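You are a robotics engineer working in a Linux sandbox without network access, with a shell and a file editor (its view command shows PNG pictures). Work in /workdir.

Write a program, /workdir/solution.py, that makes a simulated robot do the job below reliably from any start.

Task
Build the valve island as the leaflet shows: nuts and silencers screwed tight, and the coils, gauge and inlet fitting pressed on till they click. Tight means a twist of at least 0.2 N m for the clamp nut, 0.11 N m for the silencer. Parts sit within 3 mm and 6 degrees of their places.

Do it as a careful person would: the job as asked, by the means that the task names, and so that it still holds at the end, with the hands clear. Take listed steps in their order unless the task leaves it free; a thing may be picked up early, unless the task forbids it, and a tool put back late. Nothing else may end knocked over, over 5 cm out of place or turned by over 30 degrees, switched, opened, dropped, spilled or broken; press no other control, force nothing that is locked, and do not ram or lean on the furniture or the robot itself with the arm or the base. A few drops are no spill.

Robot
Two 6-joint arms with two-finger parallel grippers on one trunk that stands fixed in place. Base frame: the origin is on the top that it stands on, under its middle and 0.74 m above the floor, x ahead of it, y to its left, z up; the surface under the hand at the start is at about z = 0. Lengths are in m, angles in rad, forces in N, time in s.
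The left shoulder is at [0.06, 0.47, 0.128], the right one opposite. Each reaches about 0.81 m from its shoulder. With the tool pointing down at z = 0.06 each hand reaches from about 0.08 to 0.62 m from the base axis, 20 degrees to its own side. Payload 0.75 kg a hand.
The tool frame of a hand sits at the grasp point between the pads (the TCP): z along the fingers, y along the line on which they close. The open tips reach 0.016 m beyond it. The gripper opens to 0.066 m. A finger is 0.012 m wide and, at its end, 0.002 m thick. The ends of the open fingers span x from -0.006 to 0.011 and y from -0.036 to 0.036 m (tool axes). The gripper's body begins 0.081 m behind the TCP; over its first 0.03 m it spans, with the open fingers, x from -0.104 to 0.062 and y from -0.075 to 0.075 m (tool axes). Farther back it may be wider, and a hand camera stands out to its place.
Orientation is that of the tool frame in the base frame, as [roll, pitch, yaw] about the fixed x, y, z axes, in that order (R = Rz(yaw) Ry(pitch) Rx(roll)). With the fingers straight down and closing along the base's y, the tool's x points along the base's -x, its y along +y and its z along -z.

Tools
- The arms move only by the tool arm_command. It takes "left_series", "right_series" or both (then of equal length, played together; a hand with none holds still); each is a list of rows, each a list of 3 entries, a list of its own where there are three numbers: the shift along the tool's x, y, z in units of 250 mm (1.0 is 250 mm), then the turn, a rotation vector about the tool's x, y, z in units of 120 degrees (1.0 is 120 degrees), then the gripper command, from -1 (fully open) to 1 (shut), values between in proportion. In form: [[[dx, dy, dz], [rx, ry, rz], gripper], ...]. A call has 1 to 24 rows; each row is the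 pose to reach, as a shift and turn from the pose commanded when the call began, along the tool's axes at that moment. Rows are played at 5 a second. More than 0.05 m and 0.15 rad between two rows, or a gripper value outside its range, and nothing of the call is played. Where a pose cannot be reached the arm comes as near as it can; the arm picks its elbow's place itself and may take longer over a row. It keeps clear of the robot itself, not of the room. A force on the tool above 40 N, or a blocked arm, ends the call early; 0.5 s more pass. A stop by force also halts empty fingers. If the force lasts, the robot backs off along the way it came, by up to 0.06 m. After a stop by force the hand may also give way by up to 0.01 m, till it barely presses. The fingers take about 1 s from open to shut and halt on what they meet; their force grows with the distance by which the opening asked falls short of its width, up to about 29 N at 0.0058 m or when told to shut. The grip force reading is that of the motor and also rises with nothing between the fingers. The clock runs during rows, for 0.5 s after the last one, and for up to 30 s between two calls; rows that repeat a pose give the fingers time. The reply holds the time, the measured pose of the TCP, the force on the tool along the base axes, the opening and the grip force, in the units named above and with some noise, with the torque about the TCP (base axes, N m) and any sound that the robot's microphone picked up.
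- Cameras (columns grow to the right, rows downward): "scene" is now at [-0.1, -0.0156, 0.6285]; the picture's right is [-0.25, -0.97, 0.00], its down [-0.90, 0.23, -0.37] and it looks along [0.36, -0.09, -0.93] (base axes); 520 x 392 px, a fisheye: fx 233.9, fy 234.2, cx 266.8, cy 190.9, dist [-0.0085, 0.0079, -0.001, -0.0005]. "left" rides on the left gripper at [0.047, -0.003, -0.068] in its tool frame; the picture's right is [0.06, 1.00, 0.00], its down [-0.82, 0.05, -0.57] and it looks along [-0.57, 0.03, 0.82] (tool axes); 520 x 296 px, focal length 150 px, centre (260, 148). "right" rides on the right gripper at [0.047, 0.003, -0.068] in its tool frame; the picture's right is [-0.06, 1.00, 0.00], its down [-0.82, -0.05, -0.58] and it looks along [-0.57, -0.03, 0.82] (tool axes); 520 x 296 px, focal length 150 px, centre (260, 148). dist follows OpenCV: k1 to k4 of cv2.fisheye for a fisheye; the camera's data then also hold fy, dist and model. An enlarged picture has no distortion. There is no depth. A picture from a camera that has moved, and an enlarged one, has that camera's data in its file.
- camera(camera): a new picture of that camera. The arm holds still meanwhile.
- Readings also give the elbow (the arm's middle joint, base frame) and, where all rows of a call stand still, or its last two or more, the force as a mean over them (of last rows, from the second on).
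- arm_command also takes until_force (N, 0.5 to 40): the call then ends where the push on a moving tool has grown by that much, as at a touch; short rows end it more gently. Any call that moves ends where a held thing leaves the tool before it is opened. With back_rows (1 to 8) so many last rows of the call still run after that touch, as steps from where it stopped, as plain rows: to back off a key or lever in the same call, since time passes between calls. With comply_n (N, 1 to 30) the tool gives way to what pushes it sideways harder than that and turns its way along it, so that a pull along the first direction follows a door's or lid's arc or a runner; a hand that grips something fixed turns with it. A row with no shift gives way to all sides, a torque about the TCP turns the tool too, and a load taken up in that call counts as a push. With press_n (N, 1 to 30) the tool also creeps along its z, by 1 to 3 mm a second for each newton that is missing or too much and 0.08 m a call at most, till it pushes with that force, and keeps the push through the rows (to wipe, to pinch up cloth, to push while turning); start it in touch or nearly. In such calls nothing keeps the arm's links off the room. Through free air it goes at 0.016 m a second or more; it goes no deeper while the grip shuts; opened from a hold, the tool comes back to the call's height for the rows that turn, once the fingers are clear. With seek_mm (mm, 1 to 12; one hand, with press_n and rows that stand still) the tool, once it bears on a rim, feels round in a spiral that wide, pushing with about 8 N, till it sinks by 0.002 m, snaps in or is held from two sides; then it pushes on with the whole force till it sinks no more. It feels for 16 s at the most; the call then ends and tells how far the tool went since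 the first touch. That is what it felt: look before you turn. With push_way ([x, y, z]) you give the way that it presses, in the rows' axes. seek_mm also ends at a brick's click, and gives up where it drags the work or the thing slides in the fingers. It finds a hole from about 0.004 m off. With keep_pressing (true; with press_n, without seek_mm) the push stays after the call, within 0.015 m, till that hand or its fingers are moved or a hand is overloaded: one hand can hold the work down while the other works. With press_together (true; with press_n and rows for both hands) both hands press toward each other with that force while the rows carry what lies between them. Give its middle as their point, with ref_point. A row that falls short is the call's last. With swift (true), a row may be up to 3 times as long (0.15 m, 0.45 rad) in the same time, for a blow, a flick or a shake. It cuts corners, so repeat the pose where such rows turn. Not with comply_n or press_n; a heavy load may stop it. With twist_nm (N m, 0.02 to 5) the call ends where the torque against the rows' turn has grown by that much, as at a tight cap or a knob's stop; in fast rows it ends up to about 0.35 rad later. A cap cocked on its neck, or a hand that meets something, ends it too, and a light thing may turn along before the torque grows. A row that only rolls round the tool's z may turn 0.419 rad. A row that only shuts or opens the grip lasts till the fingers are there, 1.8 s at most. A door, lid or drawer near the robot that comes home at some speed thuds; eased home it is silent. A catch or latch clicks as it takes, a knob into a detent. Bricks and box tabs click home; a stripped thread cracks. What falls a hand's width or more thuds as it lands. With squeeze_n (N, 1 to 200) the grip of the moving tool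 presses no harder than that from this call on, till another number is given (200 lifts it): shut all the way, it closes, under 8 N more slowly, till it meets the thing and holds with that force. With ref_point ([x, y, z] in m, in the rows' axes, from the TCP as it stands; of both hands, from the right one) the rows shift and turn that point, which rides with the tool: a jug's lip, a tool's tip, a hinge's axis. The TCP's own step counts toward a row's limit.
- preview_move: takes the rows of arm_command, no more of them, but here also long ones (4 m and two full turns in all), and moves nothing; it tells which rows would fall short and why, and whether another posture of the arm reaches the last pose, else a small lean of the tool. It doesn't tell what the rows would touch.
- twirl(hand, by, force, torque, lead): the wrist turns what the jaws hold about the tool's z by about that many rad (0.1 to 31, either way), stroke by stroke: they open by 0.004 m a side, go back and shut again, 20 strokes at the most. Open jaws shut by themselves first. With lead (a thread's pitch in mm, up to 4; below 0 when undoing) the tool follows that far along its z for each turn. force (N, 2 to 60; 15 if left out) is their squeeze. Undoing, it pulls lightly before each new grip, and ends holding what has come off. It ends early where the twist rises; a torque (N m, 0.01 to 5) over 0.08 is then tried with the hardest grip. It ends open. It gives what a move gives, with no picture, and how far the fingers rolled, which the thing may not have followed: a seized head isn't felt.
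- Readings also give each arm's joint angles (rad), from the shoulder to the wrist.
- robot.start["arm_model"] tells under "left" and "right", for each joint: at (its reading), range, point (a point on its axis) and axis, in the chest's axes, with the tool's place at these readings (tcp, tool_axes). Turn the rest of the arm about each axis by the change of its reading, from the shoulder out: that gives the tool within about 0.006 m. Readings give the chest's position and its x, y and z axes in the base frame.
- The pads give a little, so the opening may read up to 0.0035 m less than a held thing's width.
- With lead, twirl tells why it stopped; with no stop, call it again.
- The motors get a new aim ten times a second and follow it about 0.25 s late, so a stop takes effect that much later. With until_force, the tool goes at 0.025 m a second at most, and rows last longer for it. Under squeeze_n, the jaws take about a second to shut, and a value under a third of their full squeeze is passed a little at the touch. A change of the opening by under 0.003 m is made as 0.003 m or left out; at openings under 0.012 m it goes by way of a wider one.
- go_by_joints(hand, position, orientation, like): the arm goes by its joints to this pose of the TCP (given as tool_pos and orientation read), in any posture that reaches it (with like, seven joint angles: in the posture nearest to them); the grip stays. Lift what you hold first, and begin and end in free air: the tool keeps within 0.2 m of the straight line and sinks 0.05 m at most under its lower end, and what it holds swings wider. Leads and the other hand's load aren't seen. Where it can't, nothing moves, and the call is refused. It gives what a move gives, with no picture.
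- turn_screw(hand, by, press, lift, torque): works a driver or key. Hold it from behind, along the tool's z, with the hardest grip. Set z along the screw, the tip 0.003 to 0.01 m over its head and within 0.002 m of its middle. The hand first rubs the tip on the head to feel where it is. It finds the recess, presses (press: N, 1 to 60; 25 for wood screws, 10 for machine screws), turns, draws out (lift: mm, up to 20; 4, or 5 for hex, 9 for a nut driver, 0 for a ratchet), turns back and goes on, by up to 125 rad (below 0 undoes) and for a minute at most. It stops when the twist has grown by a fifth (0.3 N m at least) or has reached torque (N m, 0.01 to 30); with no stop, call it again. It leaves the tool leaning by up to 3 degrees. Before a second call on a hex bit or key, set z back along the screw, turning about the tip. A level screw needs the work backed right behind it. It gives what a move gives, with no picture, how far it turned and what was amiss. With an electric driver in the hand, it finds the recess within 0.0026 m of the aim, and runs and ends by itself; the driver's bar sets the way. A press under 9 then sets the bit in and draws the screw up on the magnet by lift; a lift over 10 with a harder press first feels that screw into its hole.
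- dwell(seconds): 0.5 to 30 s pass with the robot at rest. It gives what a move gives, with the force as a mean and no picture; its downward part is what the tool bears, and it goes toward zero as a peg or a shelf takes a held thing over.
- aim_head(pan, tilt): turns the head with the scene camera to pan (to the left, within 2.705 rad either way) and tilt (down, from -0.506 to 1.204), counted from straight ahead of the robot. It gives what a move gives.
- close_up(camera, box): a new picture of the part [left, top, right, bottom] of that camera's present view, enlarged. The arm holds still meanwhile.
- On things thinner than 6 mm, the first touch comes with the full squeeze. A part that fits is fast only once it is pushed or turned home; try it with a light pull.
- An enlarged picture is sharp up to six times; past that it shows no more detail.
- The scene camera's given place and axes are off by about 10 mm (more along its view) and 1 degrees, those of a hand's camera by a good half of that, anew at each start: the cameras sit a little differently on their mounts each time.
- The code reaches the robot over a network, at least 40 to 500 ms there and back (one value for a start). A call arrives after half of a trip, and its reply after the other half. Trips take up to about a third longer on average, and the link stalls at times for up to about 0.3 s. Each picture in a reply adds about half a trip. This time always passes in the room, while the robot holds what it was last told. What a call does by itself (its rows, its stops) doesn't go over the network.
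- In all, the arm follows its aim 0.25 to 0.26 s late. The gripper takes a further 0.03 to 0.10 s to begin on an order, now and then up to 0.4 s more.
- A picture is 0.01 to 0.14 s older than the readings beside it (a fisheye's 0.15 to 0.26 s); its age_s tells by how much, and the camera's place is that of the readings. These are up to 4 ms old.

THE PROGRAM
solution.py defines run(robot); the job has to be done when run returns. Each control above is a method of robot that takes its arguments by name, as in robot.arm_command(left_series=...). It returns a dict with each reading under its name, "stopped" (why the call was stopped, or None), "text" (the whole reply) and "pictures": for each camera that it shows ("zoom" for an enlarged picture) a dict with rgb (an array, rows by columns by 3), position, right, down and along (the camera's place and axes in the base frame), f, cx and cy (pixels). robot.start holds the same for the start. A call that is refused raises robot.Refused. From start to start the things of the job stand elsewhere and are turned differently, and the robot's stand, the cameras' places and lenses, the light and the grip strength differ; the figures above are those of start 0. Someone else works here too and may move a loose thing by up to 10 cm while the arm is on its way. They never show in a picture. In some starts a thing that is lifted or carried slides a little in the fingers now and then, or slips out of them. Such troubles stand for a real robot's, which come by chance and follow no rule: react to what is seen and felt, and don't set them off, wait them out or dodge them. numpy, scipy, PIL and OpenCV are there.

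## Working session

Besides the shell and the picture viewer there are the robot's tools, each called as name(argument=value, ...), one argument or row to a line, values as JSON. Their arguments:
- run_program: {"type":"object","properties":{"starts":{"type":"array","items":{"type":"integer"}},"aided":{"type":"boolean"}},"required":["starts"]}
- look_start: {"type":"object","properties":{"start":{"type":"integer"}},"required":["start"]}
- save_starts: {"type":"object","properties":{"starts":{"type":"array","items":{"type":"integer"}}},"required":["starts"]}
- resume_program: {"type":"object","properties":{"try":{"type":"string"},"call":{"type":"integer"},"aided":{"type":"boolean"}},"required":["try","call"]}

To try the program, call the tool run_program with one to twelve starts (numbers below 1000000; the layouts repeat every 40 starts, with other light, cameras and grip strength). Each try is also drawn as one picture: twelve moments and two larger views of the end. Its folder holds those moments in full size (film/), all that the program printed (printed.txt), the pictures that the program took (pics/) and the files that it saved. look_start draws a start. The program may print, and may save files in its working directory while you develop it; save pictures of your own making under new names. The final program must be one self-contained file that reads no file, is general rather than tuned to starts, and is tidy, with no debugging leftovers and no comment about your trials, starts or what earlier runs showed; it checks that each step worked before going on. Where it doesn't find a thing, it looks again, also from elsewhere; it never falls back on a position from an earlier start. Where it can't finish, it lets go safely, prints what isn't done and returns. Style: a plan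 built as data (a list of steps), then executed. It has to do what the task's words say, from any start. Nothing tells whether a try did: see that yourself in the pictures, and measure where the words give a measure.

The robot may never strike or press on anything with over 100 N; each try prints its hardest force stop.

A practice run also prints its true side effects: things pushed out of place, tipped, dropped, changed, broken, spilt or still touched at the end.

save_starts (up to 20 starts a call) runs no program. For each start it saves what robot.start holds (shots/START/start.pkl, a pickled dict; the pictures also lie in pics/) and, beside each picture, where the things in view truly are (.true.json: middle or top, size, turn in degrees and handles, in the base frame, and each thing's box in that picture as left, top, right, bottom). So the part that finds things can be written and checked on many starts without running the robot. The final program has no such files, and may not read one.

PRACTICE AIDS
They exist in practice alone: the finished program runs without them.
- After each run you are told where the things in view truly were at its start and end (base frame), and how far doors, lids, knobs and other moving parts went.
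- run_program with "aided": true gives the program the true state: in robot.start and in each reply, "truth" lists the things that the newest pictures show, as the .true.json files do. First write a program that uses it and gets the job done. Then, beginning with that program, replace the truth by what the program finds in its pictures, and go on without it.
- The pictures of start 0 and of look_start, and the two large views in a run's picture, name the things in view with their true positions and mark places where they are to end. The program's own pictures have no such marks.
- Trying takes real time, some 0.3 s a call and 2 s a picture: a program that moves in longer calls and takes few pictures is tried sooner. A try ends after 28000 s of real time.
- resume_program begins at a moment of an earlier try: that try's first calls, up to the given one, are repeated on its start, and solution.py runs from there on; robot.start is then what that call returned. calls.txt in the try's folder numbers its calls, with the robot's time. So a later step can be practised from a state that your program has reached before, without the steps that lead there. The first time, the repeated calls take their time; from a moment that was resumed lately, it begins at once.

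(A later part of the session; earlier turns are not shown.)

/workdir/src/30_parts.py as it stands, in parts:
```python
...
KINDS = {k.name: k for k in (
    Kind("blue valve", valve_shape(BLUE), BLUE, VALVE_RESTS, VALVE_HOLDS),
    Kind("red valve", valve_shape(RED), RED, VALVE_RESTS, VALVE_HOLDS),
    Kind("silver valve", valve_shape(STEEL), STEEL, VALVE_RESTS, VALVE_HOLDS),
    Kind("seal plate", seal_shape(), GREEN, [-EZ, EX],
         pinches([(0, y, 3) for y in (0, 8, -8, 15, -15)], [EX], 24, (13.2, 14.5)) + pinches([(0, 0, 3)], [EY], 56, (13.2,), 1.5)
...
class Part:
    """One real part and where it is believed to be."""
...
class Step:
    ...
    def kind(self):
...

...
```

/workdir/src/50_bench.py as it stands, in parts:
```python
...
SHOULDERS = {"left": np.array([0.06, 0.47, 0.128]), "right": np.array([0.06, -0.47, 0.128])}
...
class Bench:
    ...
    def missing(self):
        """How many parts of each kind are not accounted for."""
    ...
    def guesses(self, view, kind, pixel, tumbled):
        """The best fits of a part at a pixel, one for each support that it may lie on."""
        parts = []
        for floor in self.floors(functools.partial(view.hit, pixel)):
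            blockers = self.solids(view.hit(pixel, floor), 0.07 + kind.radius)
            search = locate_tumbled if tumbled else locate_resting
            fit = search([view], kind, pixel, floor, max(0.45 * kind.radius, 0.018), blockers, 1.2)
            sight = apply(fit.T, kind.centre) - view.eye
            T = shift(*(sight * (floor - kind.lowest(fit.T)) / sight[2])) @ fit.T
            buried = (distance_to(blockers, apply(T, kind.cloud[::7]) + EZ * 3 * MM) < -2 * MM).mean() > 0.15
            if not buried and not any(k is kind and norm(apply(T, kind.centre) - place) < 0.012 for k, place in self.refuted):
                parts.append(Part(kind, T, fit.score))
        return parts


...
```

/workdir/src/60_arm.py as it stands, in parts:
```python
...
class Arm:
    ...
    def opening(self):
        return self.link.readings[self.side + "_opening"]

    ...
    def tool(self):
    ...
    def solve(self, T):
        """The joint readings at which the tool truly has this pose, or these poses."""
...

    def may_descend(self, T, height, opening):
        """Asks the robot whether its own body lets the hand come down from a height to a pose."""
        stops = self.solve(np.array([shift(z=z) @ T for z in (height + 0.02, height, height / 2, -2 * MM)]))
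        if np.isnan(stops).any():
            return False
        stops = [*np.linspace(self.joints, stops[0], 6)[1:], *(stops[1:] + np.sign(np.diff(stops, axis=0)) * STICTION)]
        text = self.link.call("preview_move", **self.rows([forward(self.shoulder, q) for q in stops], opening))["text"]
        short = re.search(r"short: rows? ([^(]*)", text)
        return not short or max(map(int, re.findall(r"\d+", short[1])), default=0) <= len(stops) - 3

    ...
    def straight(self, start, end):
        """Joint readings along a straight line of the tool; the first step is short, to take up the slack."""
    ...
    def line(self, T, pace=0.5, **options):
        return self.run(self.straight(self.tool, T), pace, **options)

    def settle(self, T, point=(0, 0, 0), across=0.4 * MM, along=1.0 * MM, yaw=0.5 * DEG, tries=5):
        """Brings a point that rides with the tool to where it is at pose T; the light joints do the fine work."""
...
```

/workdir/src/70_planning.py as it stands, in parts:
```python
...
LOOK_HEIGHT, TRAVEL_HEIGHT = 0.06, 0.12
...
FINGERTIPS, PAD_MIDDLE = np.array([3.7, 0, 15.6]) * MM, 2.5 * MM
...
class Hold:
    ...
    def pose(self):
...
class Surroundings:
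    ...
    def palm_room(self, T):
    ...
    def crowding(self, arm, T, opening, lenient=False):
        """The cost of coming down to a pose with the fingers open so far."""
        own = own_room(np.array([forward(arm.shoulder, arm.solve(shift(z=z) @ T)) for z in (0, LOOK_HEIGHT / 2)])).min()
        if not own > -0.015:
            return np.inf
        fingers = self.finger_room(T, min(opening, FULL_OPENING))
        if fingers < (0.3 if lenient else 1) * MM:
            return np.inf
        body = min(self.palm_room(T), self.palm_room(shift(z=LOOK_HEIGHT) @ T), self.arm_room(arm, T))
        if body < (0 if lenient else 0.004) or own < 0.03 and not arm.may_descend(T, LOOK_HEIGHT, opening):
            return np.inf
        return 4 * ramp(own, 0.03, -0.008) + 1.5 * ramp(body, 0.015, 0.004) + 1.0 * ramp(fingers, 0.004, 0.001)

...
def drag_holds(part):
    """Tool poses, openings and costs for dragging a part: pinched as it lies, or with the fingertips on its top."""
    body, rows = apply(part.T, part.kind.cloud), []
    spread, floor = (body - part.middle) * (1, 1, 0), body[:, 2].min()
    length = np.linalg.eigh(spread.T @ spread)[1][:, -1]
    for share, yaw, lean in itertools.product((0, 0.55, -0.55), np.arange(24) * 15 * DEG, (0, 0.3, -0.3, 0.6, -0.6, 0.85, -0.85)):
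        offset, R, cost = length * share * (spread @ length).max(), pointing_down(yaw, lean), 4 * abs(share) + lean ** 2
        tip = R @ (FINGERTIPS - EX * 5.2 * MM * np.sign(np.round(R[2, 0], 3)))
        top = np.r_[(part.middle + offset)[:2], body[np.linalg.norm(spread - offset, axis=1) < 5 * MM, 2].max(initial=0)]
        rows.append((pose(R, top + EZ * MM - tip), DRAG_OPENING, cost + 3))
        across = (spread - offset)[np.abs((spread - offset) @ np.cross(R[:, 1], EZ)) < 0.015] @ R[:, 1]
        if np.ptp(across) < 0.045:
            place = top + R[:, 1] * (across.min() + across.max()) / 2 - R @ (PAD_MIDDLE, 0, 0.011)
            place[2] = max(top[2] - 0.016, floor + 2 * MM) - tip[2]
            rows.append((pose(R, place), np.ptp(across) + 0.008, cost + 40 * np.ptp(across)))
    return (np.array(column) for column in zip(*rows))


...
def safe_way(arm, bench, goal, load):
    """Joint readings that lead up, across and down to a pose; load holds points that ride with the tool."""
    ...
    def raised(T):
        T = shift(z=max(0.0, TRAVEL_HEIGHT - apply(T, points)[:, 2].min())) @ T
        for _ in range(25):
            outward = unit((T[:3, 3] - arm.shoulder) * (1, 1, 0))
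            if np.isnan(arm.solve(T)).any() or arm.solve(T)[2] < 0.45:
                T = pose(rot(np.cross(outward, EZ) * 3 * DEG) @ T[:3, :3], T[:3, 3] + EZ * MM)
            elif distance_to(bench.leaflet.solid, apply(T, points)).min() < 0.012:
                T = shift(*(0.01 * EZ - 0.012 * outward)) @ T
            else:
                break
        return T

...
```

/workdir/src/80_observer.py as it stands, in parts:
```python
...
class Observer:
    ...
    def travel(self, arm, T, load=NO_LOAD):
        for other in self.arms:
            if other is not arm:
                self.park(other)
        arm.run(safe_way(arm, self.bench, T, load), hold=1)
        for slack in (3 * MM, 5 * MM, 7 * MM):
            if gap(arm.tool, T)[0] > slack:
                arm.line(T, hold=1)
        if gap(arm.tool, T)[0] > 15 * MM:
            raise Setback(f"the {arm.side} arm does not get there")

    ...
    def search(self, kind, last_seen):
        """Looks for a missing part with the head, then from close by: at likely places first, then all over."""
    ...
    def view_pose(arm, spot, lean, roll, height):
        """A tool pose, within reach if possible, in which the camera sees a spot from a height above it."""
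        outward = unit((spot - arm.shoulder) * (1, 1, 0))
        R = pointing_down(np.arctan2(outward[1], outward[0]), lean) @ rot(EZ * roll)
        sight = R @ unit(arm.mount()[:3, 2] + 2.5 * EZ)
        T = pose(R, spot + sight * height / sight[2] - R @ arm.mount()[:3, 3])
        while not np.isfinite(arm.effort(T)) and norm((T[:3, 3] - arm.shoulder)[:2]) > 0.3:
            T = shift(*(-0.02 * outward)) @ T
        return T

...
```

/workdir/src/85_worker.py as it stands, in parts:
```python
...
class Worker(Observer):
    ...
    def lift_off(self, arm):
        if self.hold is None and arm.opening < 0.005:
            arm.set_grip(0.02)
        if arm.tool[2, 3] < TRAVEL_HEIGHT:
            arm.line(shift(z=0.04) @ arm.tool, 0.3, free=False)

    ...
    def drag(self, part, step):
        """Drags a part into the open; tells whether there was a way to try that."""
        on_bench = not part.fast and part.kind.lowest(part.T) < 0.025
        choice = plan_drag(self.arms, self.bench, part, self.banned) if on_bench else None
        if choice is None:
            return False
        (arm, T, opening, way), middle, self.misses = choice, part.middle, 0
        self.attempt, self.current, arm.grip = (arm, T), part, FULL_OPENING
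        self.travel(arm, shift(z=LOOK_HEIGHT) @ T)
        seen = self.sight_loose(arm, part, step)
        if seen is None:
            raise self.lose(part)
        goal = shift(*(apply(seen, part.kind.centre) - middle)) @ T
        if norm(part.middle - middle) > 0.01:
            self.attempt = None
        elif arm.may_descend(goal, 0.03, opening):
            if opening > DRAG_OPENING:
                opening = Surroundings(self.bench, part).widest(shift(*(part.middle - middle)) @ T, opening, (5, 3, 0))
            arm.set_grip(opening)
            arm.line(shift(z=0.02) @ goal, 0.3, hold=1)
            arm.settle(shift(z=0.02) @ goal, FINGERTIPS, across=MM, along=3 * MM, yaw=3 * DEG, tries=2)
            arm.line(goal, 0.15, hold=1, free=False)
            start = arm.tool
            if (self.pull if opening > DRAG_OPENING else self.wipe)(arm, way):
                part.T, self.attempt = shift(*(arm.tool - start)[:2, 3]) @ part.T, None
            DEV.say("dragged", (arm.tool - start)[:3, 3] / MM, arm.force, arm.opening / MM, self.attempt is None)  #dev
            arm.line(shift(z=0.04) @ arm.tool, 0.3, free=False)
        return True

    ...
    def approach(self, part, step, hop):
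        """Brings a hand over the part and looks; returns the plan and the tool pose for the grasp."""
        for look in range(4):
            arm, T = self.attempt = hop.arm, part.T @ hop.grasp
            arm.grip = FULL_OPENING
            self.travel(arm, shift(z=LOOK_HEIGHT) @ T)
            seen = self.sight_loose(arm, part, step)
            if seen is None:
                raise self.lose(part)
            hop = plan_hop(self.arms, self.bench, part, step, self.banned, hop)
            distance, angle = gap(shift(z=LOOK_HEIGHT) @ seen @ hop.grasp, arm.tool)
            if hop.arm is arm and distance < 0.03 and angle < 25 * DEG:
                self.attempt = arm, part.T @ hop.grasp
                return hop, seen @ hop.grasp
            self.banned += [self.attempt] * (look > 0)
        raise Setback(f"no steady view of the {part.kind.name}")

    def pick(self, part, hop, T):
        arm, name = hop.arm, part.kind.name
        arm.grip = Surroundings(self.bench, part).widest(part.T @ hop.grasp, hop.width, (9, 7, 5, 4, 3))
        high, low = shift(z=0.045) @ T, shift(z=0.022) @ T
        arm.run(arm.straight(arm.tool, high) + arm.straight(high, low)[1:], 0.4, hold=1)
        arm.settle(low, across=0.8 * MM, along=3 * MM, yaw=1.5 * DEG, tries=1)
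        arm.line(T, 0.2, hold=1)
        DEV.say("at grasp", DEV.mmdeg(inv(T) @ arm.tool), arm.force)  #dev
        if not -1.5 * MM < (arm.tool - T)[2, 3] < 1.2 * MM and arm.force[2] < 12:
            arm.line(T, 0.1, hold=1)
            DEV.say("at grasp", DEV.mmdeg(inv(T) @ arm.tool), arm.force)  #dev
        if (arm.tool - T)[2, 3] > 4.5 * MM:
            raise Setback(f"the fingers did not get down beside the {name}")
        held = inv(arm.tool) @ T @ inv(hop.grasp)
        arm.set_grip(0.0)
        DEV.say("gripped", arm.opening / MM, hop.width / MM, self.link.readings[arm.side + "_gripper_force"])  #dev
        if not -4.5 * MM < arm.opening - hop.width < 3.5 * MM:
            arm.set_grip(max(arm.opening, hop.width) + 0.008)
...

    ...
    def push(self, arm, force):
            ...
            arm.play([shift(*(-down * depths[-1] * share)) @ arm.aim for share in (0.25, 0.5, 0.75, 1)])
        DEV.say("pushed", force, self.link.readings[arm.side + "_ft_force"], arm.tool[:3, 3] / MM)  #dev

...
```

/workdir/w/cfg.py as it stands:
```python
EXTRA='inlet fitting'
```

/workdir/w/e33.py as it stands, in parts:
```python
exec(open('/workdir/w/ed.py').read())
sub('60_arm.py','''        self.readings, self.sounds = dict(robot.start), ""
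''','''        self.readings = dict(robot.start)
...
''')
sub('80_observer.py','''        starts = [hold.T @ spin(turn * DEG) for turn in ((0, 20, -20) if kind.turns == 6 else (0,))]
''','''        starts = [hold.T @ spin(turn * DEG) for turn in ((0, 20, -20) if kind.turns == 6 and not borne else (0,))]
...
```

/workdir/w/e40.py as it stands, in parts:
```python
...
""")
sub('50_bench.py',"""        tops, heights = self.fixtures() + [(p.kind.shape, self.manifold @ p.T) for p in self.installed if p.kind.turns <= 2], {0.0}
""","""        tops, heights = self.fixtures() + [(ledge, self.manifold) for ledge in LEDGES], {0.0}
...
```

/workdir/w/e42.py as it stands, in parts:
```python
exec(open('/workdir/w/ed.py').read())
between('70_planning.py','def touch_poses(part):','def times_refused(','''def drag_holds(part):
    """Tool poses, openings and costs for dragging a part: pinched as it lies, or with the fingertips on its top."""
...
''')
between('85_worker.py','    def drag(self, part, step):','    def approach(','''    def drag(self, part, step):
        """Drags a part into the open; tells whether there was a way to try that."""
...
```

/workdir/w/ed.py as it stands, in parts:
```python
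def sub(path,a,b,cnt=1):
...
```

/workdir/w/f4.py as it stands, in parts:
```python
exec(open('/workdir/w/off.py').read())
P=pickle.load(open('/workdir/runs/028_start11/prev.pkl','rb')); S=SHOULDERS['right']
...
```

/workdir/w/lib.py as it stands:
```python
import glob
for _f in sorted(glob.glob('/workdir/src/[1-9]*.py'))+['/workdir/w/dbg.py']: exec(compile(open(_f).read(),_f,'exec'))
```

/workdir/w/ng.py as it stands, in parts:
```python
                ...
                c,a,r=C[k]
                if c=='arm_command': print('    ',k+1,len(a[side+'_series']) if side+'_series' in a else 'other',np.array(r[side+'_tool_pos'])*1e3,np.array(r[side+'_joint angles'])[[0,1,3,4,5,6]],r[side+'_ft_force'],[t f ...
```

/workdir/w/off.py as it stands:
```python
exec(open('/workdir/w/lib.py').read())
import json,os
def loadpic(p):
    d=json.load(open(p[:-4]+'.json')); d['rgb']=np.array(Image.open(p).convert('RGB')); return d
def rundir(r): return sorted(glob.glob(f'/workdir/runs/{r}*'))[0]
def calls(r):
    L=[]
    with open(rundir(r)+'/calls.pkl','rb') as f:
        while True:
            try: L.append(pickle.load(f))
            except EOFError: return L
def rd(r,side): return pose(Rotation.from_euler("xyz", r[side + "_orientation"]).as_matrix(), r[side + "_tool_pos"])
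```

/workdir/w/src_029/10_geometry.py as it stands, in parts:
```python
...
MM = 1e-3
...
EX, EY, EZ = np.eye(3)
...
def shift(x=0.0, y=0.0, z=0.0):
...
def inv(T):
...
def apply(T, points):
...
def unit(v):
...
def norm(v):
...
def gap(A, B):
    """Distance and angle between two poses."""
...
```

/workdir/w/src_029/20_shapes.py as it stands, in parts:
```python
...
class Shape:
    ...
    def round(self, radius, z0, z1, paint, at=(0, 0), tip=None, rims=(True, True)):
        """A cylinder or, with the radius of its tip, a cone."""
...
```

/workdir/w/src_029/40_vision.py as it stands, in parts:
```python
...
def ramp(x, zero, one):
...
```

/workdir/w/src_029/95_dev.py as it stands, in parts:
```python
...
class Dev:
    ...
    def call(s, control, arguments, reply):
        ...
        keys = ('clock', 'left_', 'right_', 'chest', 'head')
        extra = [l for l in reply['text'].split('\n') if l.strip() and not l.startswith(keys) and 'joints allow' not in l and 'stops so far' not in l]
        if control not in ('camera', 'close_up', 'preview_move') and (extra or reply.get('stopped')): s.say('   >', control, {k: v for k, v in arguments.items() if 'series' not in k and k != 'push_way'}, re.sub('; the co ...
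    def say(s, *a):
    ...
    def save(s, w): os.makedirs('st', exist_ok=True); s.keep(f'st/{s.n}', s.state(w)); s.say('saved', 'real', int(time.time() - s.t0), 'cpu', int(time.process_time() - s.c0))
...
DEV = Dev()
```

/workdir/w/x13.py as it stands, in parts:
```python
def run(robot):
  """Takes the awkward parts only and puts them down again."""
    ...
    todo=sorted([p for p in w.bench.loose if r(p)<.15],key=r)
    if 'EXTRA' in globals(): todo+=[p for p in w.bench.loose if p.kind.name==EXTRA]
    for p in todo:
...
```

```bash
cd /workdir; cat > w/cl.py <<'E'
# cl.py RUN side from to [from to ...]
exec(open('/workdir/w/off.py').read())
L=calls(sys.argv[1]); side=sys.argv[2]; A=list(map(int,sys.argv[3:]))
for n in [k for a,b in zip(A[::2],A[1::2]) for k in range(a,b+1)]:
    c,a,r=L[n-1]; keys=('clock', 'left_', 'right_', 'chest', 'head')
    ex=' | '.join(l for l in r['text'].split('\n') if l.strip() and not l.startswith(keys) and 'joints allow' not in l)
    s=a.get(side+'_series')
    print(n,c[:7],len(s) if s else '',np.round(np.multiply(r.get(side+'_tool_pos',[0]),1e3),1),r.get(side+'_opening'),np.round(r.get(side+'_joint angles',[0]),2),r.get(side+'_ft_force'),ex[:230].replace("the arm would meet the robot's body","BODY"))
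E
python3 w/cl.py 032_start35 left 159 167 202 205 382 386 593 595
```

```text
159 arm_com 16 [ 87.6 341.1 129. ] 0.066 [ 1.35 -0.5   0.    2.41  0.01  1.53  0.05] [0.7, -1.0, 3.5] 
160 arm_com 4 [ 86.4 340.8 130.6] 0.066 [ 1.35 -0.51  0.    2.41  0.02  1.53  0.05] [1.1, -0.9, -2.6] 
161 close_u  [0.] None [0] None 2.74 times; it has an f, cx and cy of its own
162 preview 8 [0.] None [0] None every row is in reach
163 arm_com 1 [ 85.8 340.5 131.6] 0.0065 [ 1.35 -0.52  0.    2.41  0.02  1.53  0.05] [0.5, -0.8, -2.0] 
164 arm_com 8 [ 84.5 340.1  88.4] 0.0065 [ 1.35 -0.42  0.    2.51  0.02  1.36  0.04] [0.2, -1.2, 2.8] 
165 arm_com 4 [ 85.5 339.7  87.2] 0.0065 [ 1.35 -0.42  0.    2.51  0.02  1.36  0.06] [-0.7, 0.0, 1.7] 
166 arm_com 6 [ 86.  338.7  70.9] 0.0065 [ 1.35 -0.39  0.    2.54  0.02  1.28  0.04] [-0.2, -1.2, 9.8] 
167 arm_com 24 [ 96.4 299.9  56.2] 0.0065 [ 1.34 -0.19  0.    2.44  0.02  1.21  0.04] [-1.5, 3.7, 0.1] 
202 preview  [0.] None [0] None every row is in reach
203 preview  [0.] None [0] None every row is in reach
204 arm_com 15 [ 87.3 337.7  87.2] 0.066 [ 0.92 -0.32  0.    2.51  0.3   1.42  0.51] [-0.7, -1.1, -3.4] stops so far: 1 | stopped in row 15 (left hand): the arm was blocked (arm near the robot's body); the commanded pose is now the measured one
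205 arm_com 7 [ 87.2 337.9 128.9] 0.066 [ 0.92 -0.43  0.    2.43  0.3   1.58  0.56] [-0.8, -0.3, -3.1] stops so far: 1
382 arm_com 24 [ 81.6 341.2 134.1] 0.0656 [ 0.92 -0.46  0.    2.43  0.31  1.61 -2.58] [-0.2, -0.8, 1.5] stops so far: 1
383 arm_com 5 [ 82.4 340.3 105.4] 0.0656 [ 0.92 -0.39  0.    2.49  0.31  1.49 -2.62] [0.3, -0.1, 2.7] left hand out of reach, approached as far as the arm can: row 2 (row 2: BODY; short by 0.006 m and 0.0 rad) | stops so far: 1
384 arm_com 5 [ 82.3 340.4 105.2] 0.0656 [ 0.92 -0.39  0.    2.49  0.31  1.49 -2.62] [0.5, -0.9, 2.6] left hand out of reach, approached as far as the arm can: row 1 (row 1: BODY; short by 0.005 m and 0.017 rad) | stops so far: 1
385 arm_com 5 [ 82.3 340.5 105.1] 0.0656 [ 0.92 -0.39  0.    2.49  0.31  1.49 -2.62] [0.7, -0.5, 3.4] left hand out of reach, approached as far as the arm can: row 1 (row 1: BODY; short by 0.005 m and 0.017 rad) | stops so far: 1
386 arm_com 5 [ 82.2 340.5 105. ] 0.0656 [ 0.92 -0.39  0.    2.49  0.31  1.49 -2.62] [0.3, -0.4, 2.3] left hand out of reach, approached as far as the arm can: row 1 (row 1: BODY; short by 0.005 m and 0.017 rad) | stops so far: 1
593 preview  [0.] None [0] None every row is in reach
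594 arm_com 10 [ 68.4 340.7 114.2] 0.066 [ 1.65 -0.31  0.    2.39 -0.1   1.59 -0.19] [0.4, 0.1, -3.3] stops so far: 2 | stopped in row 8 (left hand): the arm was blocked (arm near the robot's body); the commanded pose is now the measured one
595 arm_com 7 [ 69.4 339.6 155.3] 0.066 [ 1.65 -0.39  0.    2.29 -0.1   1.74 -0.21] [-0.8, 0.3, -4.0] stops so far: 2
```

View /workdir/runs/032_start35/film.png

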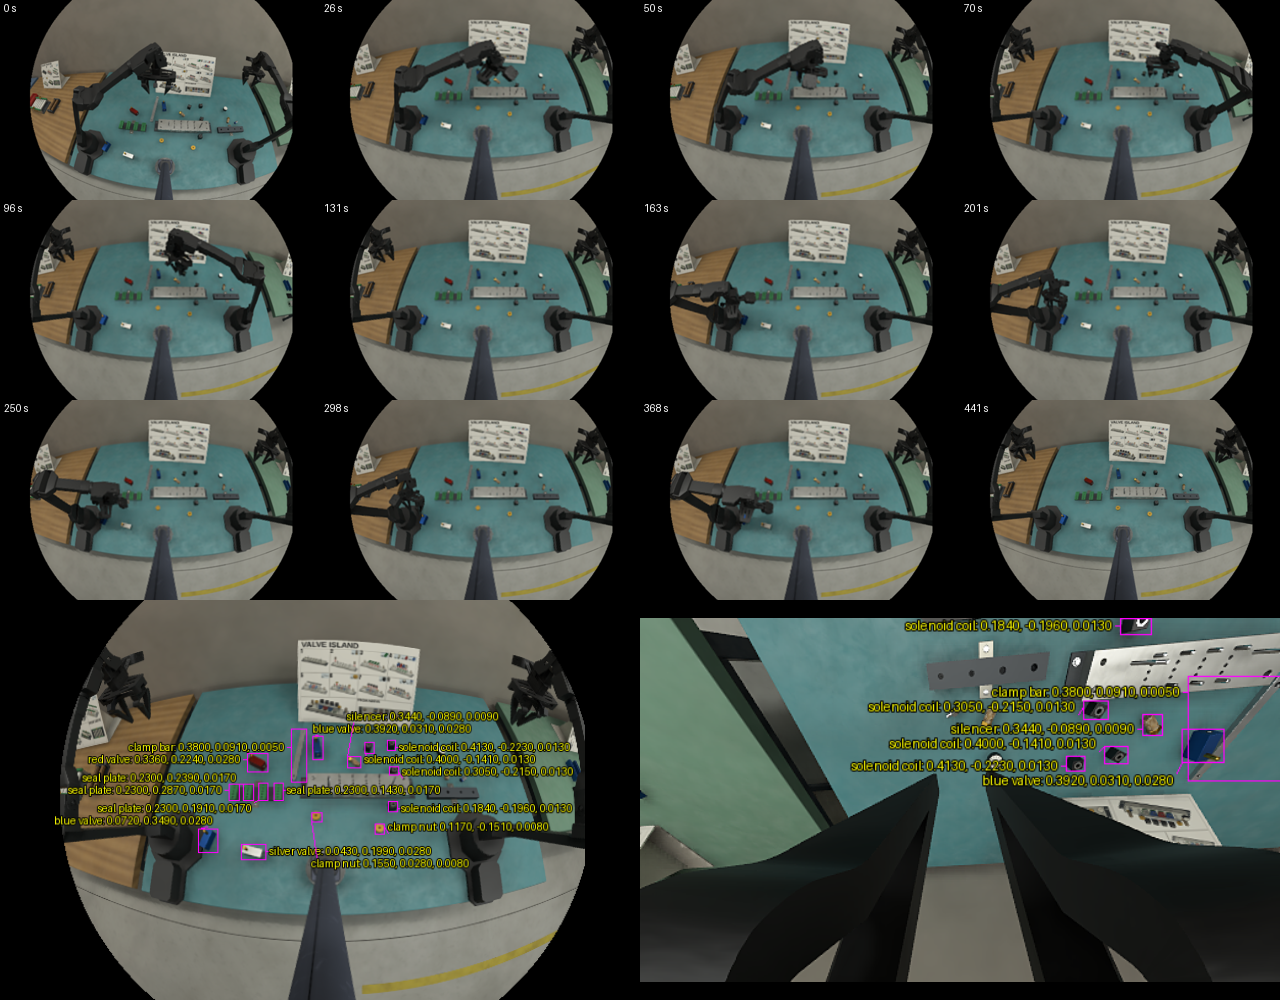

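```bash
cd /workdir; cat > w/e43.py <<'E'
exec(open('/workdir/w/ed.py').read())
sub('60_arm.py','''    def may_descend(self, T, height, opening):
        """Asks the robot whether its own body lets the hand come down from a height to a pose."""
        stops = self.solve(np.array([shift(z=z) @ T for z in (height + 0.02, height, height / 2, -2 * MM)]))
''','''    def outward(self, T):
        """The level direction from the shoulder to a pose, and the distance."""
        way = (T[:3, 3] - self.shoulder) * (1, 1, 0)
        return unit(way), norm(way)

    def over(self, T, height):
        """A pose on the way down to another; close to the arm's own foot that way slants in from outside."""
        way, radius = self.outward(T)
        return shift(*(EZ * height + way * 0.6 * max(height - 0.022, 0) * ramp(radius, 0.17, 0.14))) @ T

    def may_descend(self, T, height, opening):
        """Asks the robot whether its own body lets the hand come down from a height to a pose."""
        stops = self.solve(np.array([self.over(T, z) for z in (height + 0.02, height, 0.022, -2 * MM)]))
''')
sub('60_arm.py','''        return self.run(self.straight(self.tool, T), pace, **options)
''','''        reply = self.run(self.straight(self.tool, T), pace, **options)
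        if "robot's body" in reply["text"] and not reply["stopped"]:
            aside = shift(*(4 * MM * self.outward(T)[0]))
            reply = self.run(self.straight(aside @ self.tool, aside @ T), pace, **options)
        return reply
''')
sub('70_planning.py',"arm.solve(shift(z=z) @ T)) for z in (0, LOOK_HEIGHT / 2)])).min()","arm.solve(arm.over(T, z))) for z in (0, LOOK_HEIGHT / 2)])).min()")
sub('70_planning.py',"self.palm_room(shift(z=LOOK_HEIGHT) @ T), self.arm_room","self.palm_room(arm.over(T, LOOK_HEIGHT)), self.arm_room")
sub('70_planning.py','''            outward = unit((T[:3, 3] - arm.shoulder) * (1, 1, 0))
            if np.isnan(arm.solve(T)).any() or arm.solve(T)[2] < 0.45:
''','''            outward, radius = arm.outward(T)
            if radius < 0.165:
                T = shift(*((0.17 - radius) * outward)) @ T
            elif np.isnan(arm.solve(T)).any() or arm.solve(T)[2] < 0.45:
''')
sub('70_planning.py','''        across = (spread - offset)[np.abs((spread - offset) @ np.cross(R[:, 1], EZ)) < 0.015] @ R[:, 1]
        if np.ptp(across) < 0.045:
            place = top + R[:, 1] * (across.min() + across.max()) / 2 - R @ (PAD_MIDDLE, 0, 0.011)
            place[2] = max(top[2] - 0.016, floor + 2 * MM) - tip[2]
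''','''        depth = max(top[2] - 0.018, floor + 2 * MM)
        across = (body - top)[(np.abs((body - top) @ np.cross(R[:, 1], EZ)) < 0.015) & (body[:, 2] > depth - 2 * MM)] @ R[:, 1]
        if len(across) and np.ptp(across) < 0.045:
            place = top + R[:, 1] * (across.min() + across.max()) / 2 - R @ (PAD_MIDDLE, 0, 0.011)
            place[2] = depth - tip[2]
''')
sub('70_planning.py',"DRAG_OPENING, cost + 3))","DRAG_OPENING, cost + 2 + 80 * top[2]))")
sub('80_observer.py','''        arm.run(safe_way(arm, self.bench, T, load), hold=1)
        for slack in (3 * MM, 5 * MM, 7 * MM):
            if gap(arm.tool, T)[0] > slack:
''','''        for slack in (-1, 0.03):
            if gap(arm.tool, T)[0] > slack:
                arm.run(safe_way(arm, self.bench, T, load), hold=1)
        for slack in (3 * MM, 5 * MM, 7 * MM):
            if slack < gap(arm.tool, T)[0] < 0.06:
''')
sub('85_worker.py',"self.travel(arm, shift(z=LOOK_HEIGHT) @ T)","self.travel(arm, arm.over(T, LOOK_HEIGHT))",0)
sub('85_worker.py',"gap(shift(z=LOOK_HEIGHT) @ seen @ hop.grasp, arm.tool)","gap(arm.over(seen @ hop.grasp, LOOK_HEIGHT), arm.tool)")
sub('85_worker.py',"high, low = shift(z=0.045) @ T, shift(z=0.022) @ T","high, low = arm.over(T, 0.045), arm.over(T, 0.022)")
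sub('85_worker.py',"elif arm.may_descend(goal, 0.03, opening):","elif arm.may_descend(shift(*(3 * MM * arm.outward(goal)[0])) @ goal, LOOK_HEIGHT, opening):")
sub('85_worker.py',"""            arm.line(shift(z=0.02) @ goal, 0.3, hold=1)
            arm.settle(shift(z=0.02) @ goal, FINGERTIPS,""","""            arm.line(arm.over(goal, 0.022), 0.3, hold=1)
            arm.settle(arm.over(goal, 0.022), FINGERTIPS,""")
sub('85_worker.py',"""self.attempt is None)  #dev
            arm.line(shift(z=0.04) @ arm.tool, 0.3, free=False)""","""self.attempt is None)  #dev
            arm.line(arm.over(arm.tool, 0.04), 0.3, free=False)""")
sub('85_worker.py',"""        if arm.tool[2, 3] < TRAVEL_HEIGHT:
            arm.line(shift(z=0.04) @ arm.tool, 0.3, free=False)""","""        if arm.tool[2, 3] < TRAVEL_HEIGHT:
            arm.line(arm.over(arm.tool, 0.04), 0.3, free=False)""")
sub('50_bench.py',"""            if not buried and not any(""","""            buried |= any(norm((apply(T, kind.centre) - shoulder)[:2]) < 0.103 for shoulder in SHOULDERS.values())
            if not buried and not any(""")
sub('80_observer.py','''        outward = unit((spot - arm.shoulder) * (1, 1, 0))
        R = pointing_down''','''        outward = arm.outward(shift(*spot))[0]
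        R = pointing_down''')
sub('80_observer.py',"norm((T[:3, 3] - arm.shoulder)[:2]) > 0.3:","arm.outward(T)[1] > 0.3:")
E
python3 w/e43.py; python3 - <<'E'
s=open('/workdir/w/x13.py').read()
s=s.replace("    if 'EXTRA'","""    if w.bench.missing()[KINDS['coil']]>0:
        DEV.say("SEARCH"); keep=[p for p in w.bench.loose if p.kind.name=='coil']; w.bench.installed+=[Part(p.kind,inv(w.bench.manifold)@p.T) for p in keep]; w.bench.loose=[p for p in w.bench.loose if p not in keep]
        w.search(KINDS['coil'],w.last_seen); todo=[p for p in w.bench.loose if p.kind.name=='coil']
    if 'EXTRA'""")
open('/workdir/w/x13.py','w').write(s)
E
echo "" > w/cfg.py; ./build.sh dev w/cfg.py w/x13.py
```

```text
2887 solution.py
```

run_program(
  starts=[67,35,37,75],
  aided=true,
)

```text
start 67: the program ran to its end; ended at 173 s after 256 calls; force stops 0; side effects: none; picture: runs/033_start67/film.png
truly, at the start (base frame, m): clamp bar middle [0.49, -0.203, 0.005], turned -108.0 degrees; seal plate middle [0.28, 0.287, 0.017], turned -90.0 degrees; blue valve middle [0.122, 0.114, 0.028], turned 43.0 degrees; seal plate middle [0.28, 0.239, 0.017], turned -90.0 degrees; red valve middle [0.384, -0.221, 0.028], turned 154.0 degrees; seal plate middle [0.28, 0.191, 0.017], turned -90.0 degrees; blue valve middle [0.363, 0.261, 0.028], turned 91.0 degrees; seal plate middle [0.28, 0.143, 0.017], turned -90.0 degrees; silver valve middle [0.408, 0.338, 0.028], turned -149.0 degrees; solenoid coil middle [0.433, -0.355, 0.013], turned 7.0 degrees; solenoid coil middle [0.174, -0.522, 0.013], turned -163.0 degrees; solenoid coil middle [0.233, -0.041, 0.013], turned 71.0 degrees; solenoid coil middle [0.414, -0.45, 0.013], turned -116.0 degrees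; clamp nut middle [0.561, 0.106, 0.008], turned -135.0 degrees; clamp nut middle [0.182, -0.055, 0.008], turned 79.0 degrees; silencer middle [0.423, -0.056, 0.009], turned -85.0 degrees
truly, at the end (base frame, m): clamp bar middle [0.49, -0.203, 0.005], turned -108.0 degrees; seal plate middle [0.28, 0.287, 0.017], turned -90.0 degrees; blue valve middle [0.122, 0.114, 0.028], turned 43.0 degrees; seal plate middle [0.28, 0.239, 0.017], turned -90.0 degrees; red valve middle [0.384, -0.221, 0.028], turned 154.0 degrees; seal plate middle [0.28, 0.191, 0.017], turned -90.0 degrees; blue valve middle [0.363, 0.261, 0.028], turned 91.0 degrees; seal plate middle [0.28, 0.143, 0.017], turned -90.0 degrees; silver valve middle [0.408, 0.338, 0.028], turned -149.0 degrees; solenoid coil middle [0.433, -0.355, 0.013], turned 7.0 degrees; solenoid coil middle [0.208, -0.535, 0.013], turned -165.0 degrees; solenoid coil middle [0.233, -0.041, 0.013], turned 71.0 degrees; solenoid coil middle [0.414, -0.45, 0.013], turned -116.0 degrees; clamp nut middle [0.561, 0.106, 0.008], turned -135.0 degrees; clamp nut middle [0.182, -0.055, 0.008], turned 79.0 degrees; silencer middle [0.423, -0.056, 0.009], turned -85.0 degrees

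start 35: the program ran to its end; ended at 217 s after 222 calls; force stops 0; side effects: none; picture: runs/033_start35/film.png
truly, at the start (base frame, m): clamp bar middle [0.38, 0.091, 0.005], turned 174.0 degrees; seal plate middle [0.23, 0.287, 0.017], turned -90.0 degrees; blue valve middle [0.392, 0.031, 0.028], turned -80.0 degrees; seal plate middle [0.23, 0.239, 0.017], turned -90.0 degrees; red valve middle [0.336, 0.224, 0.028], turned -30.0 degrees; seal plate middle [0.23, 0.191, 0.017], turned -90.0 degrees; blue valve middle [0.071, 0.346, 0.028], turned -108.0 degrees; seal plate middle [0.23, 0.143, 0.017], turned -90.0 degrees; silver valve middle [0.043, 0.199, 0.028], turned -12.0 degrees; solenoid coil middle [0.4, -0.141, 0.013], turned 153.0 degrees; solenoid coil middle [0.413, -0.223, 0.013], turned 7.0 degrees; solenoid coil middle [0.305, -0.215, 0.013], turned 160.0 degrees; solenoid coil middle [0.184, -0.196, 0.013], turned 94.0 degrees; clamp nut middle [0.155, 0.028, 0.008], turned -15.0 degrees; clamp nut middle [0.117, -0.151, 0.008], turned -71.0 degrees; silencer middle [0.344, -0.089, 0.009], turned -46.0 degrees
truly, at the end (base frame, m): clamp bar middle [0.38, 0.091, 0.005], turned 174.0 degrees; seal plate middle [0.23, 0.287, 0.017], turned -90.0 degrees; blue valve middle [0.392, 0.031, 0.028], turned -80.0 degrees; seal plate middle [0.23, 0.239, 0.017], turned -90.0 degrees; red valve middle [0.336, 0.224, 0.028], turned -30.0 degrees; seal plate middle [0.23, 0.191, 0.017], turned -90.0 degrees; blue valve middle [0.071, 0.308, 0.028], turned -107.0 degrees; seal plate middle [0.23, 0.143, 0.017], turned -90.0 degrees; silver valve middle [0.043, 0.199, 0.028], turned -12.0 degrees; solenoid coil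 middle [0.4, -0.141, 0.013], turned 153.0 degrees; solenoid coil middle [0.413, -0.223, 0.013], turned 7.0 degrees; solenoid coil middle [0.305, -0.215, 0.013], turned 160.0 degrees; solenoid coil middle [0.184, -0.196, 0.013], turned 94.0 degrees; clamp nut middle [0.155, 0.028, 0.008], turned -15.0 degrees; clamp nut middle [0.117, -0.151, 0.008], turned -71.0 degrees; silencer middle [0.344, -0.089, 0.009], turned -46.0 degrees

start 37: the program ran to its end; ended at 316 s after 188 calls; force stops 0; side effects: none; picture: runs/033_start37/film.png
truly, at the start (base frame, m): clamp bar middle [0.376, -0.243, 0.005], turned 90.0 degrees; seal plate middle [0.23, 0.237, 0.017], turned -90.0 degrees; blue valve middle [0.108, 0.271, 0.028], turned -122.0 degrees; seal plate middle [0.23, 0.189, 0.017], turned -90.0 degrees; red valve middle [0.387, -0.094, 0.028], turned -91.0 degrees; seal plate middle [0.23, 0.141, 0.017], turned -90.0 degrees; blue valve middle [0.505, 0.169, 0.028], turned -149.0 degrees; seal plate middle [0.23, 0.093, 0.017], turned -90.0 degrees; silver valve middle [0.358, 0.228, 0.028], turned -38.0 degrees; solenoid coil middle [0.153, -0.015, 0.013], turned -109.0 degrees; solenoid coil middle [0.155, -0.555, 0.013], turned -55.0 degrees; solenoid coil middle [0.334, -0.359, 0.013], turned 0.0 degrees; solenoid coil middle [0.409, -0.469, 0.013], turned 59.0 degrees; clamp nut middle [0.313, -0.209, 0.008], turned -9.0 degrees; clamp nut middle [0.179, -0.27, 0.008], turned -154.0 degrees; silencer middle [0.19, -0.199, 0.009], turned 13.0 degrees
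truly, at the end (base frame, m): clamp bar middle [0.376, -0.243, 0.005], turned 90.0 degrees; seal plate middle [0.23, 0.237, 0.017], turned -90.0 degrees; blue valve middle [0.108, 0.271, 0.028], turned -122.0 degrees; seal plate middle [0.23, 0.189, 0.017], turned -90.0 degrees; red valve middle [0.387, -0.094, 0.028], turned -91.0 degrees; seal plate middle [0.23, 0.141, 0.017], turned -90.0 degrees; blue valve middle [0.505, 0.169, 0.028], turned -149.0 degrees; seal plate middle [0.23, 0.093, 0.017], turned -90.0 degrees; silver valve middle [0.358, 0.228, 0.028], turned -38.0 degrees; solenoid coil middle [0.153, -0.015, 0.013], turned -109.0 degrees; solenoid coil middle [0.155, -0.555, 0.013], turned -55.0 degrees; solenoid coil middle [0.334, -0.359, 0.013], turned 0.0 degrees; solenoid coil middle [0.409, -0.469, 0.013], turned 59.0 degrees; clamp nut middle [0.313, -0.209, 0.008], turned -9.0 degrees; clamp nut middle [0.179, -0.27, 0.008], turned -154.0 degrees; silencer middle [0.19, -0.199, 0.009], turned 13.0 degrees
Traceback (most recent call last):
  File "solution.py", line 2880, in run
    p=min((q for q in w.bench.loose if q.kind is step.kind),key=lambda q:norm(q.middle-at))
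ValueError: min() iterable argument is empty

start 75: the program ran to its end; ended at 225 s after 232 calls; force stops 0; side effects: none; picture: runs/033_start75/film.png
truly, at the start (base frame, m): clamp bar middle [0.38, 0.091, 0.005], turned 174.0 degrees; seal plate middle [0.23, 0.287, 0.017], turned -90.0 degrees; blue valve middle [0.392, 0.031, 0.028], turned -80.0 degrees; seal plate middle [0.23, 0.239, 0.017], turned -90.0 degrees; red valve middle [0.336, 0.224, 0.028], turned -30.0 degrees; seal plate middle [0.23, 0.191, 0.017], turned -90.0 degrees; blue valve middle [0.071, 0.346, 0.028], turned -108.0 degrees; seal plate middle [0.23, 0.143, 0.017], turned -90.0 degrees; silver valve middle [0.043, 0.199, 0.028], turned -12.0 degrees; solenoid coil middle [0.4, -0.141, 0.013], turned 153.0 degrees; solenoid coil middle [0.413, -0.223, 0.013], turned 7.0 degrees; solenoid coil middle [0.305, -0.215, 0.013], turned 160.0 degrees; solenoid coil middle [0.184, -0.196, 0.013], turned 94.0 degrees; clamp nut middle [0.155, 0.028, 0.008], turned -15.0 degrees; clamp nut middle [0.117, -0.151, 0.008], turned -71.0 degrees; silencer middle [0.344, -0.089, 0.009], turned -46.0 degrees
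truly, at the end (base frame, m): clamp bar middle [0.38, 0.091, 0.005], turned 174.0 degrees; seal plate middle [0.23, 0.287, 0.017], turned -90.0 degrees; blue valve middle [0.392, 0.031, 0.028], turned -80.0 degrees; seal plate middle [0.23, 0.239, 0.017], turned -90.0 degrees; red valve middle [0.336, 0.224, 0.028], turned -30.0 degrees; seal plate middle [0.23, 0.191, 0.017], turned -90.0 degrees; blue valve middle [0.068, 0.31, 0.028], turned -108.0 degrees; seal plate middle [0.23, 0.143, 0.017], turned -90.0 degrees; silver valve middle [0.043, 0.199, 0.028], turned -12.0 degrees; solenoid coil middle [0.4, -0.141, 0.013], turned 153.0 degrees; solenoid coil middle [0.413, -0.223, 0.013], turned 7.0 degrees; solenoid coil middle [0.305, -0.215, 0.013], turned 160.0 degrees; solenoid coil middle [0.184, -0.196, 0.013], turned 94.0 degrees; clamp nut middle [0.155, 0.028, 0.008], turned -15.0 degrees; clamp nut middle [0.117, -0.151, 0.008], turned -71.0 degrees; silencer middle [0.344, -0.089, 0.009], turned -46.0 degrees
```

```bash
cd /workdir; for s in 67 35 75 37; do echo "== $s"; sed -n '/ saved /,$p' runs/033_start$s/log.txt | cut -c1-200 | sed 's/hand out of reach, approached as far as the arm can//; s/the arm would meet the robot.s body/BODY/' | head -22; done; ls runs/033_start37/dbg | tail -40 | tr '\n' ' '
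```

```text
== 67
[39 96s] saved real 94 cpu 31
[39 96s] TRY coil 0.12 [ 171.46 -514.59    0.16    0.51   -0.36   17.88]
[158 96s] drag coil 6.74 ('right', array([ 179.39, -516.88,   21.74,  -19.03, -144.56,   -5.89]), np.float64(39.01810816692737), array([ 38.64, -10.35,   0.  ]))
[161 125s] part coil 0.85 [-1.5  -8.94  1.56] low 1.5
[165 130s]    > arm_command {} right : row 2 (row 2: BODY; short by 0.003 m and 0.017 rad)
[166 131s]    > arm_command {} right : row 4 (row 4: BODY; short by 0.003 m and 0.017 rad)
[167 132s]    > arm_command {} right : row 1 (row 1: BODY; short by 0.005 m and 0.017 rad)
[171 140s] dragged [35.11 -9.16 -0.78] [-3.1  1.4  0.3] 41.9 True
[172 142s] DRAG True
[172 142s] SETBACK no hand can bring the coil to its place
[219 144s] hop coil right cost 10.76 legs 2 slant 30.0 checked 61 [ 204.94 -533.      0.23   -0.76    0.43   16.85] -> [ 140. -120.   -0.    0.    0.   90.]
[222 155s] part coil 0.86 [-1.48 -3.56  2.09] low 2.08
[248 155s] hop coil right cost 10.72 legs 2 slant 30.0 checked 33 [ 203.44 -536.56    0.24   -0.76    0.48   14.17] -> [ 140. -120.   -0.    0.    0.   90.]
[251 164s] at grasp [-0.45 -0.5  -2.14  0.05 -0.11 -0.13] [ 0.  -0.4  1.7]
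[252 166s] at grasp [ 0.87  0.67  0.35  0.06  0.01 -0.03] [ 2.1 -0.2  1.2]
[253 167s] gripped 21.8 22.5 33.1
[253 167s] PICKED coil
[256 173s] END
== 35
[39 105s] saved real 105 cpu 35
[39 105s] TRY blue valve 0.12 [  72.82  348.82    0.38    1.48    1.23 -107.04]
[114 105s] drag blue valve 5.76 ('left', array([  88.3 ,  337.74,   52.77, -100.86, -131.44,  -15.24]), np.float64(16.95105370116038), array([ -0., -40.,   0.]))
[116 148s] part blue valve 0.91 [ 0.15 -0.78 -0.48] low -0.5
[125 163s] dragged [  0.19 -39.76   0.49] [-0.6  3.3 -1.2] 20.1 True
[126 166s] DRAG True
[126 166s] SETBACK no hand can bring the blue valve to its place
[177 168s] hop blue valve left cost 3.57 legs 1 slant 0.0 checked 55 [  72.72  307.77    0.4    -0.12    0.87 -107.13] -> [257.71 -36.65  38.08   0.     0.   -89.32]
[179 188s] part blue valve 0.88 [1.09 1.24 0.14] low 0.17
[214 188s] hop blue valve left cost 4.06 legs 1 slant 15.0 checked 36 [  74.28  308.5     0.36    0.06   -0.82 -106.57] -> [257.71 -36.65  38.08   0.     0.   -89.32]
[217 207s] at grasp [ 0.07  0.59 -1.26 -0.19 -0.07  0.12] [ 0.7 -0.5  2.5]
[218 208s] at grasp [-0.02 -0.23  0.27 -0.01 -0.07  0.12] [ 0.7 -1.8  2.5]
[219 210s] gripped 23.5 24.0 32.5
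[219 210s] PICKED blue valve
[222 217s] END
== 75
[39 105s] saved real 107 cpu 36
[39 105s] TRY blue valve 0.12 [  72.43  348.97    0.59    1.26    1.65 -107.07]
[117 105s] drag blue valve 5.87 ('left', array([  88.19,  337.77,   52.87, -100.86, -131.44,  -15.24]), np.float64(16.859074212732327), array([ -0., -40.,   0.]))
[120 152s] part blue valve 0.92 [ 0.32 -0.99 -2.25] low -2.01
[129 170s] dragged [ -0.08 -36.47  -0.49] [ 0.  -0.5 -1.4] 20.0 True
[130 172s] DRAG True
[130 172s] SETBACK no hand can bring the blue valve to its place
[185 174s] hop blue valve left cost 3.96 legs 1 slant 0.0 checked 59 [  72.54  310.99    0.33    0.24    0.82 -107.42] -> [256.82 -37.    38.     0.     0.   -89.37]
[187 196s] part blue valve 0.88 [-1.61 -0.02  0.2 ] low 0.23
[226 196s] hop blue valve left cost 4.29 legs 1 slant 15.0 checked 40 [  71.31  310.53    0.3     0.36   -0.59 -107.92] -> [256.82 -37.    38.     0.     0.   -89.37]
[228 215s] at grasp [-0.8  -0.66  0.63 -0.07  0.24  0.2 ] [ 0.4 -0.8  3.6]
[229 217s] gripped 23.4 24.0 32.9
[229 217s] PICKED blue valve
[232 225s] END
== 37
[38 95s] saved real 106 cpu 39
[38 95s] SEARCH
[48 113s] survey [('inlet fitting', 0.55)] missing ['coil'] strays [[0.528, -0.116, 0.0], [0.513, -0.254, 0.0]]
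[96 252s] TRY coil 0.43 [-93.21 -54.84  11.15  48.8   79.79 -49.01]
[103 252s] drag coil 1.61 ('right', array([ -94.55,  -70.36,   18.1 , -158.47,  -42.46,  -49.02]), np.float64(34.75873836638356), array([-28.28,  28.28,   0.  ]))
[106 269s]    > arm_command {} right : row 5 (row 5: BODY; short by 0.021 m and 0.087 rad)
[107 270s]    > arm_command {} right : row 2 (row 2: BODY; short by 0.022 m and 0.105 rad)
[107 270s] SETBACK the right arm does not get there
[118 270s] drag coil 1.79 ('right', array([-95.61, -66.05,  18.1 , 171.96,  -0.  ,  53.19]), np.float64(40.66582252857334), array([-28.28,  28.28,   0.  ]))
[119 275s]    > arm_command {} right : row 2 (row 2: BODY; short by 0.035 m and 0.035 rad)
[120 276s]    > arm_command {} right : row 2 (row 2: BODY; short by 0.035 m and 0.035 rad)
[120 276s] SETBACK the right arm does not get there
[134 276s] drag coil 1.92 ('right', array([ -91.69,  -73.36,   18.1 , -136.36,  -78.73,  -42.18]), np.float64(41.34079475733113), array([-34.64,  20.  ,   0.  ]))
[135 282s]    > arm_command {} right : row 2 (row 2: BODY; short by 0.015 m and 0.14 rad)
[136 283s]    > arm_command {} right : row 2 (row 2: BODY; short by 0.015 m and 0.14 rad)
[136 283s] SETBACK the right arm does not get there
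[150 283s] drag coil 2.08 ('right', array([-93.12, -69.53,  21.36, -34.2 , 127.65,  15.48]), np.float64(34.75873836638356), array([-28.28,  28.28,   0.  ]))
[151 289s]    > arm_command {} right : row 2 (row 2: BODY; short by 0.004 m and 0.07 rad)
[152 290s]    > arm_command {} right : row 2 (row 2: BODY; short by 0.007 m and 0.122 rad)
[152 290s] SETBACK the right arm does not get there
[172 290s] drag coil 2.35 ('right', array([-90.86, -71.93,  21.36, -67.38, 116.7 ,  30.49]), np.float64(41.34079475733114), array([-34.64,  20.  ,   0.  ]))
[176 304s] part coil 0.13 [-30.98  -9.4    1.69] low -0.0
0015_002_fingers.jpg 0015_003_study.jpg 0017_004_fingers.jpg 0017_005_study.jpg 0019_006_fingers.jpg 0019_007_study.jpg 0021_008_fingers.jpg 0021_009_study.jpg 0023_010_fingers.jpg 0023_011_study.jpg 0027_012_fingers.jpg 0027_013_study.jpg 0029_014_fingers.jpg 0029_015_study.jpg 0031_016_fingers.jpg 0031_017_study.jpg 0033_018_fingers.jpg 0033_019_study.jpg 0035_020_fingers.jpg 0035_021_study.jpg 0037_022_fingers.jpg 0037_023_study.jpg 0038_024_survey.jpg 0048_025_survey.jpg 0051_026_inspect.jpg 0055_027_inspect.jpg 0058_028_inspect.jpg 0062_029_inspect.jpg 0066_030_inspect.jpg 0068_031_inspect.jpg 0070_032_inspect.jpg 0073_033_inspect.jpg 0077_034_inspect.jpg 0081_035_inspect.jpg 0085_036_inspect.jpg 0089_037_inspect.jpg 0093_038_inspect.jpg 0096_039_inspect.jpg 0176_040_coil.jpg 0188_041_survey.jpg 
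```

```bash
cd /workdir; python3 - <<'E'
from PIL import Image
d='/workdir/runs/033_start37/dbg/'
a=Image.open(d+'0038_024_survey.jpg').resize((1040,587)); b=Image.open(d+'0096_039_inspect.jpg'); c=Image.open(d+'0093_038_inspect.jpg')
im=Image.new('RGB',(1040,587+296)); im.paste(a,(0,0)); im.paste(b.resize((520,296)),(0,587)); im.paste(c.resize((520,296)),(520,587)); im.save('/workdir/w/c2.png')
E
```

```text
(no output)
```

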